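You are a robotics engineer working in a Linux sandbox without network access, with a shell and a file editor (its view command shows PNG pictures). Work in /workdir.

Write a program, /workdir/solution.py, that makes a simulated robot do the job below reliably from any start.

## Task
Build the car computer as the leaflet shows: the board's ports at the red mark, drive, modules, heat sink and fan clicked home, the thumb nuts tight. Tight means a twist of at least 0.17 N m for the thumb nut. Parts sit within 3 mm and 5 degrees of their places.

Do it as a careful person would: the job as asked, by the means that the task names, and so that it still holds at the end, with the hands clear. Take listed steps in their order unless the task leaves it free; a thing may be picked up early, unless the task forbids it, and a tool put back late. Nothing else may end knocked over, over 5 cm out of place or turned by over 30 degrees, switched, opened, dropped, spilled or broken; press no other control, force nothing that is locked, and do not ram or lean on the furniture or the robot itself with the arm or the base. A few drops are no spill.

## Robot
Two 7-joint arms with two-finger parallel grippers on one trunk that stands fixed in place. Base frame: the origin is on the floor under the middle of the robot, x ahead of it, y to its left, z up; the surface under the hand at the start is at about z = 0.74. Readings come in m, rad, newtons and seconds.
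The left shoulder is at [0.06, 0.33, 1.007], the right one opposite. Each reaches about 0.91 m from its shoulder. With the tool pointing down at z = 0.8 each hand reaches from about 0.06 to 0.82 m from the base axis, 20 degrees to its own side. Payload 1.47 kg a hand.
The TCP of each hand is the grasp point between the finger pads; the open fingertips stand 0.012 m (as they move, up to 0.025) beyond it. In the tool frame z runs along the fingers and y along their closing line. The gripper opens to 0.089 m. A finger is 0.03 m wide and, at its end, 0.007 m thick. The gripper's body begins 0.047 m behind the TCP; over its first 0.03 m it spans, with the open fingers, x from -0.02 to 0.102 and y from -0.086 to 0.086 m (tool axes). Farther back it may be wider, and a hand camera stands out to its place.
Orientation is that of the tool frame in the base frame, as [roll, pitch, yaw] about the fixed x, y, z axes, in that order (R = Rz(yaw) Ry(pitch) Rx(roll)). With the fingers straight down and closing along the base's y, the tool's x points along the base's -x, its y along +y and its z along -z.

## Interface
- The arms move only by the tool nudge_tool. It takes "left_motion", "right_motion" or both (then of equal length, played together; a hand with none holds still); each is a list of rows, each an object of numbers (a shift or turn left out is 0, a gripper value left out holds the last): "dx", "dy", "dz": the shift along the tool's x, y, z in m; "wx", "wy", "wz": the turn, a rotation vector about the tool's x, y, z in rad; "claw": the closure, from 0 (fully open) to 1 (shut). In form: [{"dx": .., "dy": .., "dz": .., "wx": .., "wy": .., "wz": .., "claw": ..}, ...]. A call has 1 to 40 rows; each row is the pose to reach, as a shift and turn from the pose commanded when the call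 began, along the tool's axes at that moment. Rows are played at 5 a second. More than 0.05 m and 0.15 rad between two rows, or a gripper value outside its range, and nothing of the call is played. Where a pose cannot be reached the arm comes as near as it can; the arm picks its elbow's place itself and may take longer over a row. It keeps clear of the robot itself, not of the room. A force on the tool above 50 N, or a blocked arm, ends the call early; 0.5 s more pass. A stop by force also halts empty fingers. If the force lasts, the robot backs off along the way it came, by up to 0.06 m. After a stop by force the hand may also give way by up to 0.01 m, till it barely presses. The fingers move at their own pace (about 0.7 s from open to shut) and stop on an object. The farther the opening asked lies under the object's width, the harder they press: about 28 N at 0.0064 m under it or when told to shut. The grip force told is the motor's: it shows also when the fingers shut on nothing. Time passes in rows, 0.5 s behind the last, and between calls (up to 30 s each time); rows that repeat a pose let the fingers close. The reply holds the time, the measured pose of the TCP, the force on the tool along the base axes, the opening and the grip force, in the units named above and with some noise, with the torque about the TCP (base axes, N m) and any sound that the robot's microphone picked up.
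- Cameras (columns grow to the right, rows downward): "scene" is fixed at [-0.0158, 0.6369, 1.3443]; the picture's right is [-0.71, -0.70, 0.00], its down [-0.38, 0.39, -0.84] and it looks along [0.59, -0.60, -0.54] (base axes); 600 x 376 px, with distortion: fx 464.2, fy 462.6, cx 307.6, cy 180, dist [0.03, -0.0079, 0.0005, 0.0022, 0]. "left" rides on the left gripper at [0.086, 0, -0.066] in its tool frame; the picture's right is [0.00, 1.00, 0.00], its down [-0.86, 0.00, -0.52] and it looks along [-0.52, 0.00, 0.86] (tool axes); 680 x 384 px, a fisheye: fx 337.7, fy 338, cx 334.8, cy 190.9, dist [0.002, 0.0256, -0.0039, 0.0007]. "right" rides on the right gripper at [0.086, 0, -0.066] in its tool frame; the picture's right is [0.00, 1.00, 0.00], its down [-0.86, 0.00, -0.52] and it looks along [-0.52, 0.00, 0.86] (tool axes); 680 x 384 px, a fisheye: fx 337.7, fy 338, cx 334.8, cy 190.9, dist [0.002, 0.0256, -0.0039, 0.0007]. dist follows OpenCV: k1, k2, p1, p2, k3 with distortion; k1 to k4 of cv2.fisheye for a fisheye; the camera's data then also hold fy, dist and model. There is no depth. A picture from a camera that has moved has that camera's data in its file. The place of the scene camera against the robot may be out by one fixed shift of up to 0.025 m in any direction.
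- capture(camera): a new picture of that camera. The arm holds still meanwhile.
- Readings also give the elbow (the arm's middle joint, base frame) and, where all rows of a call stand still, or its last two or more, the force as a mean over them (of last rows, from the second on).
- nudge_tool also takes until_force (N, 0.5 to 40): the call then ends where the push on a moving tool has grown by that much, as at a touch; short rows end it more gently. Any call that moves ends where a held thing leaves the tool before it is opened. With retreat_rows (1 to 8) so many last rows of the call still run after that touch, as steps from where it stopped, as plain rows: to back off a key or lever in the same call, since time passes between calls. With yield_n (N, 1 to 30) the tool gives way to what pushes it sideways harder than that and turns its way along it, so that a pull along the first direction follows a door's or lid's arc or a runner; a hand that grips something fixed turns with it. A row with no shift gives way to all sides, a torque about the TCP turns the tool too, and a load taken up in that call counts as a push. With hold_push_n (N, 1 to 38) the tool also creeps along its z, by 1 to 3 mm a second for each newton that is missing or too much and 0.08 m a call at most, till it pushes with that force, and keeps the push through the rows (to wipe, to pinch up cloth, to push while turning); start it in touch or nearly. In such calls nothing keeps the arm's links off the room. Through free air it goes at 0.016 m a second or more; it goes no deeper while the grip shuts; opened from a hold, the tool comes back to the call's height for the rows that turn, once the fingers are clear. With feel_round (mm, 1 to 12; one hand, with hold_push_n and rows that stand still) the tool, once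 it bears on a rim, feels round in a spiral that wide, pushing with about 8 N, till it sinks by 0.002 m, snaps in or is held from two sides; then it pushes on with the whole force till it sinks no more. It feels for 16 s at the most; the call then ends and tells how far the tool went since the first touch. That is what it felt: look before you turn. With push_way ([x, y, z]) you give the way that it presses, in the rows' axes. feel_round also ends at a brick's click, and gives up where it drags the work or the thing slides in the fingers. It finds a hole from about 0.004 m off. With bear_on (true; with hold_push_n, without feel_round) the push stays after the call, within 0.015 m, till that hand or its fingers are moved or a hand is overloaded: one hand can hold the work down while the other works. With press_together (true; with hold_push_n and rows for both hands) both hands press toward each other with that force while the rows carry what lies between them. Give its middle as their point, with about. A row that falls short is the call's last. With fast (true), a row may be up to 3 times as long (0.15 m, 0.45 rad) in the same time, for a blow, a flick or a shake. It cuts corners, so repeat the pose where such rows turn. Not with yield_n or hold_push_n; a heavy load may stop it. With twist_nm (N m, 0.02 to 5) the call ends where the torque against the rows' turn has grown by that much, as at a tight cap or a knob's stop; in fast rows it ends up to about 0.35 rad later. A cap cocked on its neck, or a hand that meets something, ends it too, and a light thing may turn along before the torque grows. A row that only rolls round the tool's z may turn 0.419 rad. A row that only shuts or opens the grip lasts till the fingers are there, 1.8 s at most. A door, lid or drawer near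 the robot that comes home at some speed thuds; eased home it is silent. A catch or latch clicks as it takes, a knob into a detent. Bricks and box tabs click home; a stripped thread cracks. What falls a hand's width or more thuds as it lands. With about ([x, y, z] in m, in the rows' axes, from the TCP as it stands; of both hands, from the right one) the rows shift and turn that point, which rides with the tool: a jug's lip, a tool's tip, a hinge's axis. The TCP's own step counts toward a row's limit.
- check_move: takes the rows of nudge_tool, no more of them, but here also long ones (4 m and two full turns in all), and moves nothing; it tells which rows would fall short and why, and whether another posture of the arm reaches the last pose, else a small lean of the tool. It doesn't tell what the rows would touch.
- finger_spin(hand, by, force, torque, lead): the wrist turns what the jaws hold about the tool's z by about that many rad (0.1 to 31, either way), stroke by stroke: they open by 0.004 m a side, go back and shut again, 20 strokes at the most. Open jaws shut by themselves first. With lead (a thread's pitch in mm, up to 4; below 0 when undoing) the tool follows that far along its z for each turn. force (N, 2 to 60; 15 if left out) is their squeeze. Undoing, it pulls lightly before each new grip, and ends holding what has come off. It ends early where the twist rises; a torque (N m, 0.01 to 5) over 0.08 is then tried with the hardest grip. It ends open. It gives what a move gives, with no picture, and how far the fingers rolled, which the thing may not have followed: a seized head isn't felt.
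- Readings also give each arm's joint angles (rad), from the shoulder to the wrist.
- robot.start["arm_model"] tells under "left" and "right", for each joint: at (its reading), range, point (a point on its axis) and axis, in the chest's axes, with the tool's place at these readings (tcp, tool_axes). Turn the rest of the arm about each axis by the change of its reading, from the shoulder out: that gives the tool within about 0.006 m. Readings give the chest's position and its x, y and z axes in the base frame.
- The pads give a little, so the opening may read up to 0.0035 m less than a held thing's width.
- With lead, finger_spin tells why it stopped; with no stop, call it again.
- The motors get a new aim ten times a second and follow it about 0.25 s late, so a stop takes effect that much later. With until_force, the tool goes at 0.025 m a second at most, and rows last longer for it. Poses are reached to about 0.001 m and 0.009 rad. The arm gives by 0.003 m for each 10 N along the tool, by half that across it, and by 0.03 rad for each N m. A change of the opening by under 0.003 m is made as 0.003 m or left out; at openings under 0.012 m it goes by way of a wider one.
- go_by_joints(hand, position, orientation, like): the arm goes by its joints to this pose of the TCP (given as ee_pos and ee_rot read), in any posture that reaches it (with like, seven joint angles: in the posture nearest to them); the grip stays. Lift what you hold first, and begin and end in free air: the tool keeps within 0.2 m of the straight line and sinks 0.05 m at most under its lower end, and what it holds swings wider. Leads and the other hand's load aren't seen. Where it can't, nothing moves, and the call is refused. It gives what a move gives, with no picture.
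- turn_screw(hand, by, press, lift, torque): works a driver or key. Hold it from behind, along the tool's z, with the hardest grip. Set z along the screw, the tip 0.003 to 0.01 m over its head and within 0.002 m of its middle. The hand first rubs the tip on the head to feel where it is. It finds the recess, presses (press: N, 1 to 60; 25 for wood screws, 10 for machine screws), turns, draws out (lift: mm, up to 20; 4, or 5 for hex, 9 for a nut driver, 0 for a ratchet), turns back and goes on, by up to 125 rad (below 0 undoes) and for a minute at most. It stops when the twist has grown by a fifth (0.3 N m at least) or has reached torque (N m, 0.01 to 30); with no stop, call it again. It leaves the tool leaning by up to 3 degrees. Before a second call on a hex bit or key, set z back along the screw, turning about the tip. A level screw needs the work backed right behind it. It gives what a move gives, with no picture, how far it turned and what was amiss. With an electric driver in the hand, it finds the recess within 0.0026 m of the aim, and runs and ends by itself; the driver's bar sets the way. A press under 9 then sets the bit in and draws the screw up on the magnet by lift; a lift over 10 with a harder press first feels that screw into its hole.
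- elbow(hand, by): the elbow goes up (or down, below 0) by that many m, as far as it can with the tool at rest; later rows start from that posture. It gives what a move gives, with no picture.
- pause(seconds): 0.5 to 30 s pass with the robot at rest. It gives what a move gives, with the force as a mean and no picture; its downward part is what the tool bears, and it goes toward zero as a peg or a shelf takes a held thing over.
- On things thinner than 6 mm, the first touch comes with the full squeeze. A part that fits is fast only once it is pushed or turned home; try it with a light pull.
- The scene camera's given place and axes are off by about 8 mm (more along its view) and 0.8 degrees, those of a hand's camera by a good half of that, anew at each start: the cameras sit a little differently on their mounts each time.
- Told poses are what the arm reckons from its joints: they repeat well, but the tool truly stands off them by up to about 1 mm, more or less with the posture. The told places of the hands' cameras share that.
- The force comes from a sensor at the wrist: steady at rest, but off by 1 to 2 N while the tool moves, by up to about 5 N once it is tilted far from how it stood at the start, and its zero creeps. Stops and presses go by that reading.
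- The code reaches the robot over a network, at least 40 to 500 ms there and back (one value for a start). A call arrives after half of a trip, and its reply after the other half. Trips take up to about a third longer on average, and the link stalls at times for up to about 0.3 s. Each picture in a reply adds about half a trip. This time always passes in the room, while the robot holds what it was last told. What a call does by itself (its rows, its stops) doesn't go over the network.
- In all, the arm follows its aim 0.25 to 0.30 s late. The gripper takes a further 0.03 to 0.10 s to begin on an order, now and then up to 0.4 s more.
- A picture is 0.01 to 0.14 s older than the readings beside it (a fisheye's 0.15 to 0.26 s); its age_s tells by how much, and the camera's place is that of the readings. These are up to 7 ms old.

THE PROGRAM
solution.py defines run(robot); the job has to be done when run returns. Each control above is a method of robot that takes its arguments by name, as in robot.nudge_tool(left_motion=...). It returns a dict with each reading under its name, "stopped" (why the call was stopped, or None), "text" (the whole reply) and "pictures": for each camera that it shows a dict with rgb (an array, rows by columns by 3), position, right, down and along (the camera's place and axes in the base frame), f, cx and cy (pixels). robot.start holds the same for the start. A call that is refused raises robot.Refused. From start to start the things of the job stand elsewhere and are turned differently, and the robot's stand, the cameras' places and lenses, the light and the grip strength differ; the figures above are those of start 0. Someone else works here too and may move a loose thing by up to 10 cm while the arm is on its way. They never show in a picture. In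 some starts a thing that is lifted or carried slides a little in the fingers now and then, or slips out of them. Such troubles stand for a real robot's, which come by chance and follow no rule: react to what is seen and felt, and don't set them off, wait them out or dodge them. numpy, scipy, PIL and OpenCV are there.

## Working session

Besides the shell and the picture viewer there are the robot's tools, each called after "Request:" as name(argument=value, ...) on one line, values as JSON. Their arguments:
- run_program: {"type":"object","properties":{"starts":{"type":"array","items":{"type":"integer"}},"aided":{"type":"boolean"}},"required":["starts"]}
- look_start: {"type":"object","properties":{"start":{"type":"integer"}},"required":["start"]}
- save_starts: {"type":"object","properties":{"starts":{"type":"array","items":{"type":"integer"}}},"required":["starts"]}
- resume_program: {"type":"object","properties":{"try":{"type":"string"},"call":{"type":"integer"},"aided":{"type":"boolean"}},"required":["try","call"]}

Start 0 reads:
clock: 0.0
left_ee_pos: [0.3816, 0.0873, 1.112]
left_ee_rot: [3.141, 0.0, -3.142]
left_force: [0.0, 0.0, 0.0]
left_moment: [0.0, 0.0, 0.0]
left_gripper_width: 0.0888
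left_gripper_force: 0.0
left_joint angles: [0.737, -0.246, -0.077, 1.881, -0.019, 1.504, -2.478]
left_elbow: [0.0481, 0.347, 1.304]
right_ee_pos: [0.3891, -0.2503, 1.1114]
right_ee_rot: [3.141, -0.002, 3.142]
right_force: [0.0, 0.0, 0.0]
right_moment: [0.0, 0.0, 0.0]
right_gripper_width: 0.0888
right_gripper_force: 0.1
right_joint angles: [0.548, -0.473, -0.229, 2.061, -0.103, 1.543, -2.794]
right_elbow: [-0.0091, -0.3859, 1.2909]
chest position: [-0.0001, 0.0001, 1.0069]
chest axes: [[1.0, 0.0, 0.0], [0.0, 1.0, 0.0], [0.0, 0.0, 1.0]]
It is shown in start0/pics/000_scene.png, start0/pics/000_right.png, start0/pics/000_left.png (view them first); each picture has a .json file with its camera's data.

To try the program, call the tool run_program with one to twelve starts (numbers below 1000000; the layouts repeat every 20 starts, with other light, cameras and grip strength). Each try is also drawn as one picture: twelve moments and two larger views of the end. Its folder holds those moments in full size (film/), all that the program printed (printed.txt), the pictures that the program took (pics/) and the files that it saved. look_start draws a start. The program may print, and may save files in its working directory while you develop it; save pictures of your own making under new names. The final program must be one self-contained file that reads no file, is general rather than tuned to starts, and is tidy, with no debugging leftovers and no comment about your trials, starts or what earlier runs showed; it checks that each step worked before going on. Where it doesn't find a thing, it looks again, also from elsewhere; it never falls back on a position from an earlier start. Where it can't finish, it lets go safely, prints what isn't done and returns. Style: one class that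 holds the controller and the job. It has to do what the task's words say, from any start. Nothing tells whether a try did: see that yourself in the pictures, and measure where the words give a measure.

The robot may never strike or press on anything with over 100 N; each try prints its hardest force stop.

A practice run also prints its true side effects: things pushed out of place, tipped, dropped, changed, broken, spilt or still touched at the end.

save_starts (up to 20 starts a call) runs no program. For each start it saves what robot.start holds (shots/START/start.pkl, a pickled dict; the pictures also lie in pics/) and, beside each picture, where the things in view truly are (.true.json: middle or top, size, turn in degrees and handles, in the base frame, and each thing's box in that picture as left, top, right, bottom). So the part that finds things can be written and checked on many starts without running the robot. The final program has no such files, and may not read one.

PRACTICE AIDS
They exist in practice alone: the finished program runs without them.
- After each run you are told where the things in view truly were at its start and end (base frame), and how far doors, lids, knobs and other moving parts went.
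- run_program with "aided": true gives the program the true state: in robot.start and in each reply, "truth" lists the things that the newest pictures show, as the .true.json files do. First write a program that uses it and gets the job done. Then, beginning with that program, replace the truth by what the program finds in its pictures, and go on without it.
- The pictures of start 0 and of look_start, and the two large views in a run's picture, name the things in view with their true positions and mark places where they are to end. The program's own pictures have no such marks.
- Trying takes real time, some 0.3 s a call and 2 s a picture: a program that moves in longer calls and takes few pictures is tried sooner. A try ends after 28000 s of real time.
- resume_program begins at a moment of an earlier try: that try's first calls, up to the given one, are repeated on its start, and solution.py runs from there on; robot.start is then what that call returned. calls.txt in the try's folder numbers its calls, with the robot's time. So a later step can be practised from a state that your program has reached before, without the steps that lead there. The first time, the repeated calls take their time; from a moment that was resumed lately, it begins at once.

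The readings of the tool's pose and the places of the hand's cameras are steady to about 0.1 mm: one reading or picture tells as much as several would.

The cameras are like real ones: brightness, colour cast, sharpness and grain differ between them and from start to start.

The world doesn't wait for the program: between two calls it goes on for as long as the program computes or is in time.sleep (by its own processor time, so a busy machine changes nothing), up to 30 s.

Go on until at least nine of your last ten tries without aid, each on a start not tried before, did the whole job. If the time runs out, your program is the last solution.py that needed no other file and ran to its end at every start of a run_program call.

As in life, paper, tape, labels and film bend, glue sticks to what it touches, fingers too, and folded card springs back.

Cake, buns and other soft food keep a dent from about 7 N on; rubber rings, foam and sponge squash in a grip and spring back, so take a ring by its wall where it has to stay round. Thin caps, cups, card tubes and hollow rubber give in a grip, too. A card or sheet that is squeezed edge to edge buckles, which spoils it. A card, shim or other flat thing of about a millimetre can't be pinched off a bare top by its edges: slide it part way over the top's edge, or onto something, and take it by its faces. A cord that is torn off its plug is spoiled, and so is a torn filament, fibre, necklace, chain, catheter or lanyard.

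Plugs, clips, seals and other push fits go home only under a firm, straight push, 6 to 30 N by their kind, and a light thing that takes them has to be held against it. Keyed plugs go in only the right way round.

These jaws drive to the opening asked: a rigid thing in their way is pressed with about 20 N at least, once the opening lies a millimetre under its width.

```bash
cd /workdir; ls -laR . | head -50; for f in start0/pics/*.json; do echo $f; cat $f; echo; done; nproc; free -g; python3 -V
```

```text
.:
total 16
drwxr-xr-x  4 agent agent 4096 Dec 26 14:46 .
drwxr-xr-x 22 root  root  4096 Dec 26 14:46 ..
drwxr-xr-x  2 agent agent 4096 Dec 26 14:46 pics
drwxr-xr-x  3 agent agent 4096 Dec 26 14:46 start0

./pics:
total 8
drwxr-xr-x 2 agent agent 4096 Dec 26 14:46 .
drwxr-xr-x 4 agent agent 4096 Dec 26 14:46 ..

./start0:
total 12
drwxr-xr-x 3 agent agent 4096 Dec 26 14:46 .
drwxr-xr-x 4 agent agent 4096 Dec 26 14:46 ..
drwxr-xr-x 2 agent agent 4096 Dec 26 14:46 pics

./start0/pics:
total 1060
drwxr-xr-x 2 agent agent   4096 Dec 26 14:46 .
drwxr-xr-x 3 agent agent   4096 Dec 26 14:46 ..
-rw-r--r-- 1 agent agent    268 Jan  1  1970 000_left.json
-rw-r--r-- 1 agent agent 355430 Jan  1  1970 000_left.png
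-rw-r--r-- 1 agent agent    270 Jan  1  1970 000_right.json
-rw-r--r-- 1 agent agent 352313 Jan  1  1970 000_right.png
-rw-r--r-- 1 agent agent    276 Jan  1  1970 000_scene.json
-rw-r--r-- 1 agent agent 349559 Jan  1  1970 000_scene.png
start0/pics/000_left.json
{"position": [0.2952, 0.0872, 1.1788], "right": [-0.0011, 1.0, -0.0001], "down": [0.855, 0.001, 0.5186], "along": [0.5187, 0.0005, -0.855], "f": 337.7, "cx": 334.8, "cy": 190.9, "fy": 338.0, "dist": [0.002, 0.0256, -0.0039, 0.0007], "model": "fisheye", "age_s": 0.244}
start0/pics/000_right.json
{"position": [0.303, -0.2512, 1.1774], "right": [-0.0012, 1.0, 0.0008], "down": [0.8555, 0.0005, 0.5179], "along": [0.5179, 0.0013, -0.8555], "f": 337.7, "cx": 334.8, "cy": 190.9, "fy": 338.0, "dist": [0.002, 0.0256, -0.0039, 0.0007], "model": "fisheye", "age_s": 0.236}
start0/pics/000_scene.json
{"position": [-0.0158, 0.6369, 1.3443], "right": [-0.7099, -0.7043, 0.0], "down": [-0.3832, 0.3862, -0.8391], "along": [0.5909, -0.5957, -0.5441], "f": 464.2, "cx": 307.6, "cy": 180.0, "fy": 462.6, "dist": [0.03, -0.0079, 0.0005, 0.0022, 0], "model": "radial", "age_s": 0.067}
2
               total        used        free      shared  buff/cache   available
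Mem:               3           0           3           0           0           3
Swap:              0           0           0
Python 3.13.15
```

View /workdir/start0/pics/000_scene.png

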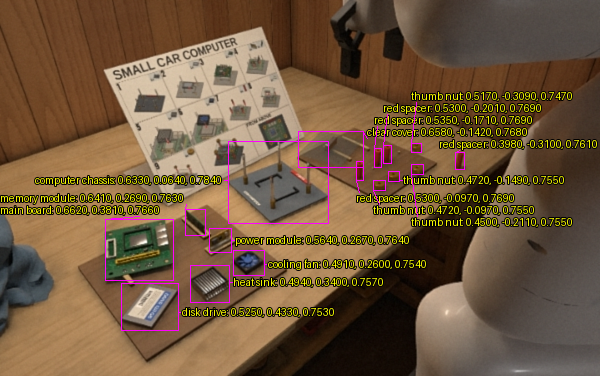

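View /workdir/start0/pics/000_right.png

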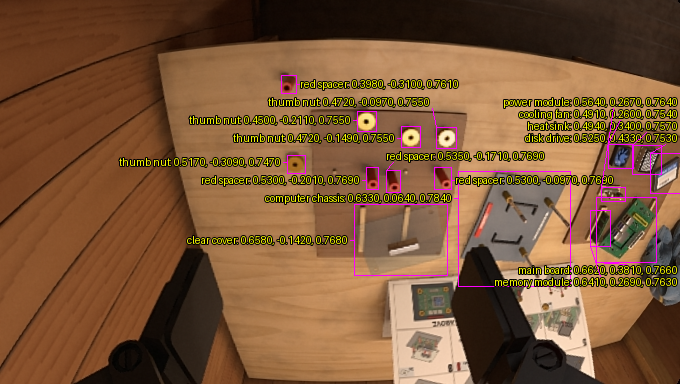

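View /workdir/start0/pics/000_left.png

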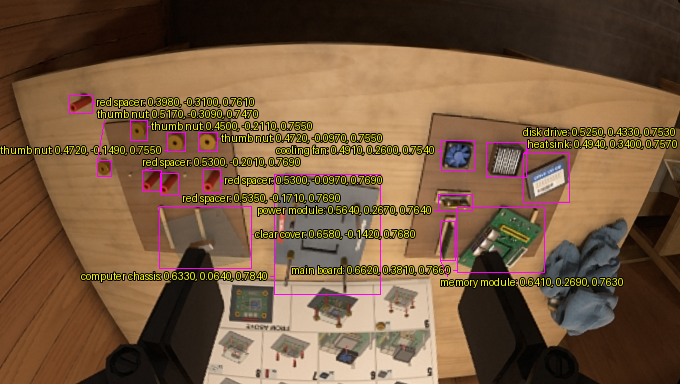

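Request:
save_starts(starts=[0,1,2,3,4,5,6,7,8,9,10,11,12,13,14,15,16,17,18,19])

```text
shots/0: start.pkl, pics/000_scene.true.json, pics/000_right.true.json, pics/000_left.true.json
shots/1: start.pkl, pics/000_scene.true.json, pics/000_right.true.json, pics/000_left.true.json
shots/2: start.pkl, pics/000_scene.true.json, pics/000_right.true.json, pics/000_left.true.json
shots/3: start.pkl, pics/000_scene.true.json, pics/000_right.true.json, pics/000_left.true.json
shots/4: start.pkl, pics/000_scene.true.json, pics/000_right.true.json, pics/000_left.true.json
shots/5: start.pkl, pics/000_scene.true.json, pics/000_right.true.json, pics/000_left.true.json
shots/6: start.pkl, pics/000_scene.true.json, pics/000_right.true.json, pics/000_left.true.json
shots/7: start.pkl, pics/000_scene.true.json, pics/000_right.true.json, pics/000_left.true.json
shots/8: start.pkl, pics/000_scene.true.json, pics/000_right.true.json, pics/000_left.true.json
shots/9: start.pkl, pics/000_scene.true.json, pics/000_right.true.json, pics/000_left.true.json
shots/10: start.pkl, pics/000_scene.true.json, pics/000_right.true.json, pics/000_left.true.json
shots/11: start.pkl, pics/000_scene.true.json, pics/000_right.true.json, pics/000_left.true.json
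shots/12: start.pkl, pics/000_scene.true.json, pics/000_right.true.json, pics/000_left.true.json
shots/13: start.pkl, pics/000_scene.true.json, pics/000_right.true.json, pics/000_left.true.json
shots/14: start.pkl, pics/000_scene.true.json, pics/000_right.true.json, pics/000_left.true.json
shots/15: start.pkl, pics/000_scene.true.json, pics/000_right.true.json, pics/000_left.true.json
shots/16: start.pkl, pics/000_scene.true.json, pics/000_right.true.json, pics/000_left.true.json
shots/17: start.pkl, pics/000_scene.true.json, pics/000_right.true.json, pics/000_left.true.json
shots/18: start.pkl, pics/000_scene.true.json, pics/000_right.true.json, pics/000_left.true.json
shots/19: start.pkl, pics/000_scene.true.json, pics/000_right.true.json, pics/000_left.true.json
```

```bash
cd /workdir; ls -la shots/0 shots/0/pics; cat shots/0/pics/000_scene.true.json; echo; python3 -c "
import pickle
d=pickle.load(open('shots/0/start.pkl','rb'))
for k,v in d.items():
    if k=='pictures':
        for c,p in v.items(): print(c,{a:(b if a!='rgb' else b.shape) for a,b in p.items()})
    else: print(k,repr(v))
"; pip list 2>/dev/null
```

```text
shots/0:
total 2208
drwxr-xr-x  3 agent agent    4096 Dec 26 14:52 .
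drwxr-xr-x 22 agent agent    4096 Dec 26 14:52 ..
drwxr-xr-x  2 agent agent    4096 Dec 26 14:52 pics
-rw-r--r--  1 agent agent 2248474 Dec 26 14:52 start.pkl

shots/0/pics:
total 1020
drwxr-xr-x 2 agent agent   4096 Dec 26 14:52 .
drwxr-xr-x 3 agent agent   4096 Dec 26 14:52 ..
-rw-r--r-- 1 agent agent    268 Jan  1  1970 000_left.json
-rw-r--r-- 1 agent agent 336783 Jan  1  1970 000_left.png
-rw-r--r-- 1 agent agent   2775 Jan  1  1970 000_left.true.json
-rw-r--r-- 1 agent agent    270 Jan  1  1970 000_right.json
-rw-r--r-- 1 agent agent 334731 Jan  1  1970 000_right.png
-rw-r--r-- 1 agent agent   2777 Jan  1  1970 000_right.true.json
-rw-r--r-- 1 agent agent    276 Jan  1  1970 000_scene.json
-rw-r--r-- 1 agent agent 334363 Jan  1  1970 000_scene.png
-rw-r--r-- 1 agent agent   2779 Jan  1  1970 000_scene.true.json
{"time_s": 0.0, "things": [{"name": "computer chassis", "centre": [0.633, 0.064, 0.784], "size": [0.18, 0.15, 0.088], "yaw": 172.0, "tilt": 0, "foot_top_z": [0.74, 0.828], "box": [228, 141, 328, 223]}, {"name": "main board", "centre": [0.662, 0.381, 0.766], "size": [0.132, 0.112, 0.018], "yaw": 155.0, "tilt": 0, "foot_top_z": [0.757, 0.775], "box": [105, 219, 173, 280]}, {"name": "clear cover", "centre": [0.658, -0.142, 0.768], "size": [0.136, 0.116, 0.022], "yaw": 108.0, "tilt": 0, "foot_top_z": [0.757, 0.779], "box": [298, 131, 363, 167]}, {"name": "red spacer", "centre": [0.53, -0.097, 0.769], "size": [0.014, 0.014, 0.042], "yaw": -90.0, "tilt": 0, "foot_top_z": [0.748, 0.79], "box": [356, 161, 363, 180]}, {"name": "red spacer", "centre": [0.535, -0.171, 0.769], "size": [0.014, 0.014, 0.042], "yaw": -104.0, "tilt": 0, "foot_top_z": [0.748, 0.79], "box": [374, 148, 381, 167]}, {"name": "red spacer", "centre": [0.53, -0.201, 0.769], "size": [0.014, 0.014, 0.042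], "yaw": -90.0, "tilt": 0, "foot_top_z": [0.748, 0.79], "box": [383, 145, 391, 163]}, {"name": "red spacer", "centre": [0.398, -0.31, 0.761], "size": [0.014, 0.014, 0.042], "yaw": -142.0, "tilt": 0, "foot_top_z": [0.74, 0.782], "box": [455, 152, 464, 169]}, {"name": "disk drive", "centre": [0.525, 0.433, 0.753], "size": [0.078, 0.054, 0.01], "yaw": 118.0, "tilt": 0, "foot_top_z": [0.748, 0.757], "box": [121, 283, 178, 330]}, {"name": "heat sink", "centre": [0.494, 0.34, 0.757], "size": [0.046, 0.046, 0.018], "yaw": -92.0, "tilt": 0, "foot_top_z": [0.748, 0.766], "box": [190, 265, 229, 302]}, {"name": "cooling fan", "centre": [0.491, 0.26, 0.754], "size": [0.04, 0.04, 0.012], "yaw": -92.0, "tilt": 0, "foot_top_z": [0.748, 0.76], "box": [233, 250, 264, 275]}, {"name": "memory module", "centre": [0.641, 0.269, 0.763], "size": [0.004, 0.068, 0.03], "yaw": -92.0, "tilt": 0, "foot_top_z": [0.748, 0.778], "box": [185, 209, 205, 235]}, {"name": "power module", "centre": [0.564, 0.267, 0.764], "size": [0.044, 0.01, 0.033], "yaw": -92.0, "tilt": 0, "foot_top_z": [0.748, 0.781], "box": [209, 228, 231, 252]}, {"name": "thumb nut", "centre": [0.472, -0.097, 0.755], "size": [0.025, 0.025, 0.015], "yaw": -90.0, "tilt": 0, "foot_top_z": [0.748, 0.763], "box": [373, 180, 385, 190]}, {"name": "thumb nut", "centre": [0.472, -0.149, 0.755], "size": [0.025, 0.025, 0.015], "yaw": -90.0, "tilt": 0, "foot_top_z": [0.748, 0.763], "box": [388, 171, 399, 181]}, {"name": "thumb nut", "centre": [0.45, -0.211, 0.755], "size": [0.025, 0.025, 0.015], "yaw": -146.0, "tilt": 0, "foot_top_z": [0.748, 0.763], "box": [411, 164, 423, 174]}, {"name": "thumb nut", "centre": [0.517, -0.309, 0.747], "size": [0.025, 0.025, 0.015], "yaw": -94.0, "tilt": 0, "foot_top_z": [0.74, 0.755], "box": [411, 143, 421, 152]}]}
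stopped None
text 'clock: 0.0\nleft_ee_pos: [0.3816, 0.0873, 1.112]\nleft_ee_rot: [3.141, 0.0, -3.142]\nleft_force: [0.0, 0.0, 0.0]\nleft_moment: [0.0, 0.0, 0.0]\nleft_gripper_width: 0.0888\nleft_gripper_force: 0.0\nleft_joint angles: [0.737, -0.246, -0.077, 1.881, -0.019, 1.504, -2.478]\nleft_elbow: [0.0481, 0.347, 1.304]\nright_ee_pos: [0.3891, -0.2503, 1.1114]\nright_ee_rot: [3.141, -0.002, 3.142]\nright_force: [0.0, 0.0, 0.0]\nright_moment: [0.0, 0.0, 0.0]\nright_gripper_width: 0.0888\nright_gripper_force: 0.1\nright_joint angles: [0.548, -0.473, -0.229, 2.061, -0.103, 1.543, -2.794]\nright_elbow: [-0.0091, -0.3859, 1.2909]\nchest position: [-0.0001, 0.0001, 1.0069]\nchest axes: [[1.0, 0.0, 0.0], [0.0, 1.0, 0.0], [0.0, 0.0, 1.0]]'
clock 0.0
left_ee_pos [0.3816, 0.0873, 1.112]
left_ee_rot [3.141, 0.0, -3.142]
left_force [0.0, 0.0, 0.0]
left_moment [0.0, 0.0, 0.0]
left_gripper_width 0.0888
left_gripper_force 0.0
left_joint angles [0.737, -0.246, -0.077, 1.881, -0.019, 1.504, -2.478]
left_elbow [0.0481, 0.347, 1.304]
right_ee_pos [0.3891, -0.2503, 1.1114]
right_ee_rot [3.141, -0.002, 3.142]
right_force [0.0, 0.0, 0.0]
right_moment [0.0, 0.0, 0.0]
right_gripper_width 0.0888
right_gripper_force 0.1
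right_joint angles [0.548, -0.473, -0.229, 2.061, -0.103, 1.543, -2.794]
right_elbow [-0.0091, -0.3859, 1.2909]
chest position [-0.0001, 0.0001, 1.0069]
chest axes [[1.0, 0.0, 0.0], [0.0, 1.0, 0.0], [0.0, 0.0, 1.0]]
scene {'position': array([-0.0158,  0.6369,  1.3443]), 'right': array([-0.7099, -0.7043,  0.    ]), 'down': array([-0.3832,  0.3862, -0.8391]), 'along': array([ 0.5909, -0.5957, -0.5441]), 'f': 464.2, 'cx': 307.6, 'cy': 180.0, 'fy': 462.6, 'dist': array([ 0.03  , -0.0079,  0.0005,  0.0022,  0.    ]), 'model': 'radial', 'age_s': 0.067, 'rgb': (376, 600, 3)}
right {'position': array([ 0.303 , -0.2512,  1.1774]), 'right': array([-1.2e-03,  1.0e+00,  8.0e-04]), 'down': array([8.555e-01, 5.000e-04, 5.179e-01]), 'along': array([ 0.5179,  0.0013, -0.8555]), 'f': 337.7, 'cx': 334.8, 'cy': 190.9, 'fy': 338.0, 'dist': array([ 0.002 ,  0.0256, -0.0039,  0.0007]), 'model': 'fisheye', 'age_s': 0.236, 'rgb': (384, 680, 3)}
left {'position': array([0.2952, 0.0872, 1.1788]), 'right': array([-1.1e-03,  1.0e+00, -1.0e-04]), 'down': array([0.855 , 0.001 , 0.5186]), 'along': array([ 5.187e-01,  5.000e-04, -8.550e-01]), 'f': 337.7, 'cx': 334.8, 'cy': 190.9, 'fy': 338.0, 'dist': array([ 0.002 ,  0.0256, -0.0039,  0.0007]), 'model': 'fisheye', 'age_s': 0.244, 'rgb': (384, 680, 3)}
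arm_model {'left': {'at': [0.73653, -0.24557, -0.07645, 1.88129, -0.01868, 1.50482, -2.47837], 'range': [[-3.05433, 3.05433], [-2.02458, 2.05949], [-3.05433, 3.05433], [-0.05236, 3.15905], [-3.05433, 3.05433], [-1.65806, 3.10669], [-3.05433, 3.05433]], 'point': [[0.06, 0.33, 0.0], [0.06, 0.33, 0.0], [0.0072, 0.3779, 0.2842], [0.0475, 0.3467, 0.2969], [0.3217, 0.1342, 0.3518], [0.3217, 0.1342, 0.3518], [0.3816, 0.0874, 0.2549]], 'axis': [[0.0, 0.0, -1.0], [0.6717, 0.7408, 0.0], [0.1801, -0.1634, -0.97], [0.6149, 0.7884, -0.0186], [-0.7861, 0.6146, 0.0655], [0.616, 0.7878, 0.0], [-0.0004, 0.0003, 1.0]], 'slides': [False, False, False, False, False, False, False], 'tcp': [0.3816, 0.0874, 0.1051], 'tool_axes': [[-1.0, 0.0004, -0.0004], [0.0004, 1.0, -0.0003], [0.0004, -0.0003, -1.0]]}, 'right': {'at': [0.54856, -0.47316, -0.22864, 2.06158, -0.1028, 1.54339, -2.79392], 'range': [[-3.05433, 3.05433], [-2.02458, 2.05949], [-3.05433, 3.05433], [-0.05236, 3.15905], [-3.05433, 3.05433], [-1.65806, 3.10669], [-3.05433, 3.05433]], 'point': [[0.06, -0.33, 0.0], [0.06, -0.33, 0.0], [-0.0539, -0.3996, 0.2608], [-0.0089, -0.3861, 0.2841], [0.3178, -0.2763, 0.3516], [0.3178, -0.2763, 0.3516], [0.3892, -0.2504, 0.2545]], 'axis': [[0.0, 0.0, 1.0], [-0.5215, 0.8533, 0.0], [-0.3889, -0.2377, 0.8901], [-0.3357, 0.9363, 0.1033], [0.94, 0.3402, -0.0281], [-0.3403, 0.9403, 0.0007], [-0.0009, 0.0004, -1.0]], 'slides': [False, False, False, False, False, False, False], 'tcp': [0.389, -0.2504, 0.1047], 'tool_axes': [[-1.0, 0.0004, 0.0009], [0.0004, 1.0, 0.0004], [-0.0009, 0.0004, -1.0]]}}
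```

```bash
cd /workdir; python3 -c "
import cv2,numpy as np
ims=[cv2.imread(f'shots/{i}/pics/000_scene.png') for i in range(20)]
print([im.shape for im in ims])
ims=[cv2.resize(im,(600,376)) for im in ims]
for k in range(2):
    rows=[np.hstack(ims[k*9+r*3:k*9+r*3+3]) for r in range(3)]
    cv2.imwrite(f'pics/mont{k}.png',np.vstack(rows))
im=cv2.imread('shots/0/pics/000_scene.png')
cv2.imwrite('pics/z0.png',cv2.resize(im[20:370,70:490],None,fx=4,fy=4,interpolation=cv2.INTER_CUBIC))
"; python3 -c "import cv2,scipy,numpy;print(cv2.__version__,scipy.__version__,numpy.__version__)"; python3 -c "import matplotlib"; python3 -c "import torch"; python3 -c "import sklearn"; which gcc g++
```

```text
[(376, 600, 3), (376, 600, 3), (376, 600, 3), (376, 600, 3), (376, 600, 3), (376, 600, 3), (376, 600, 3), (376, 600, 3), (376, 600, 3), (376, 600, 3), (376, 600, 3), (376, 600, 3), (376, 600, 3), (376, 600, 3), (376, 600, 3), (376, 600, 3), (376, 600, 3), (376, 600, 3), (376, 600, 3), (376, 600, 3)]
4.12.0 1.16.1 2.3.5Traceback (most recent call last):
  File "<string>", line 1, in <module>
    import matplotlib
ModuleNotFoundError: No module named 'matplotlib'
Traceback (most recent call last):
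  File "<string>", line 1, in <module>
    import torch
ModuleNotFoundError: No module named 'torch'
Traceback (most recent call last):
  File "<string>", line 1, in <module>
    import sklearn
ModuleNotFoundError: No module named 'sklearn'
which: no gcc in (/usr/local/sbin:/usr/local/bin:/usr/sbin:/usr/bin:/sbin:/bin)
which: no g++ in (/usr/local/sbin:/usr/local/bin:/usr/sbin:/usr/bin:/sbin:/bin)
```

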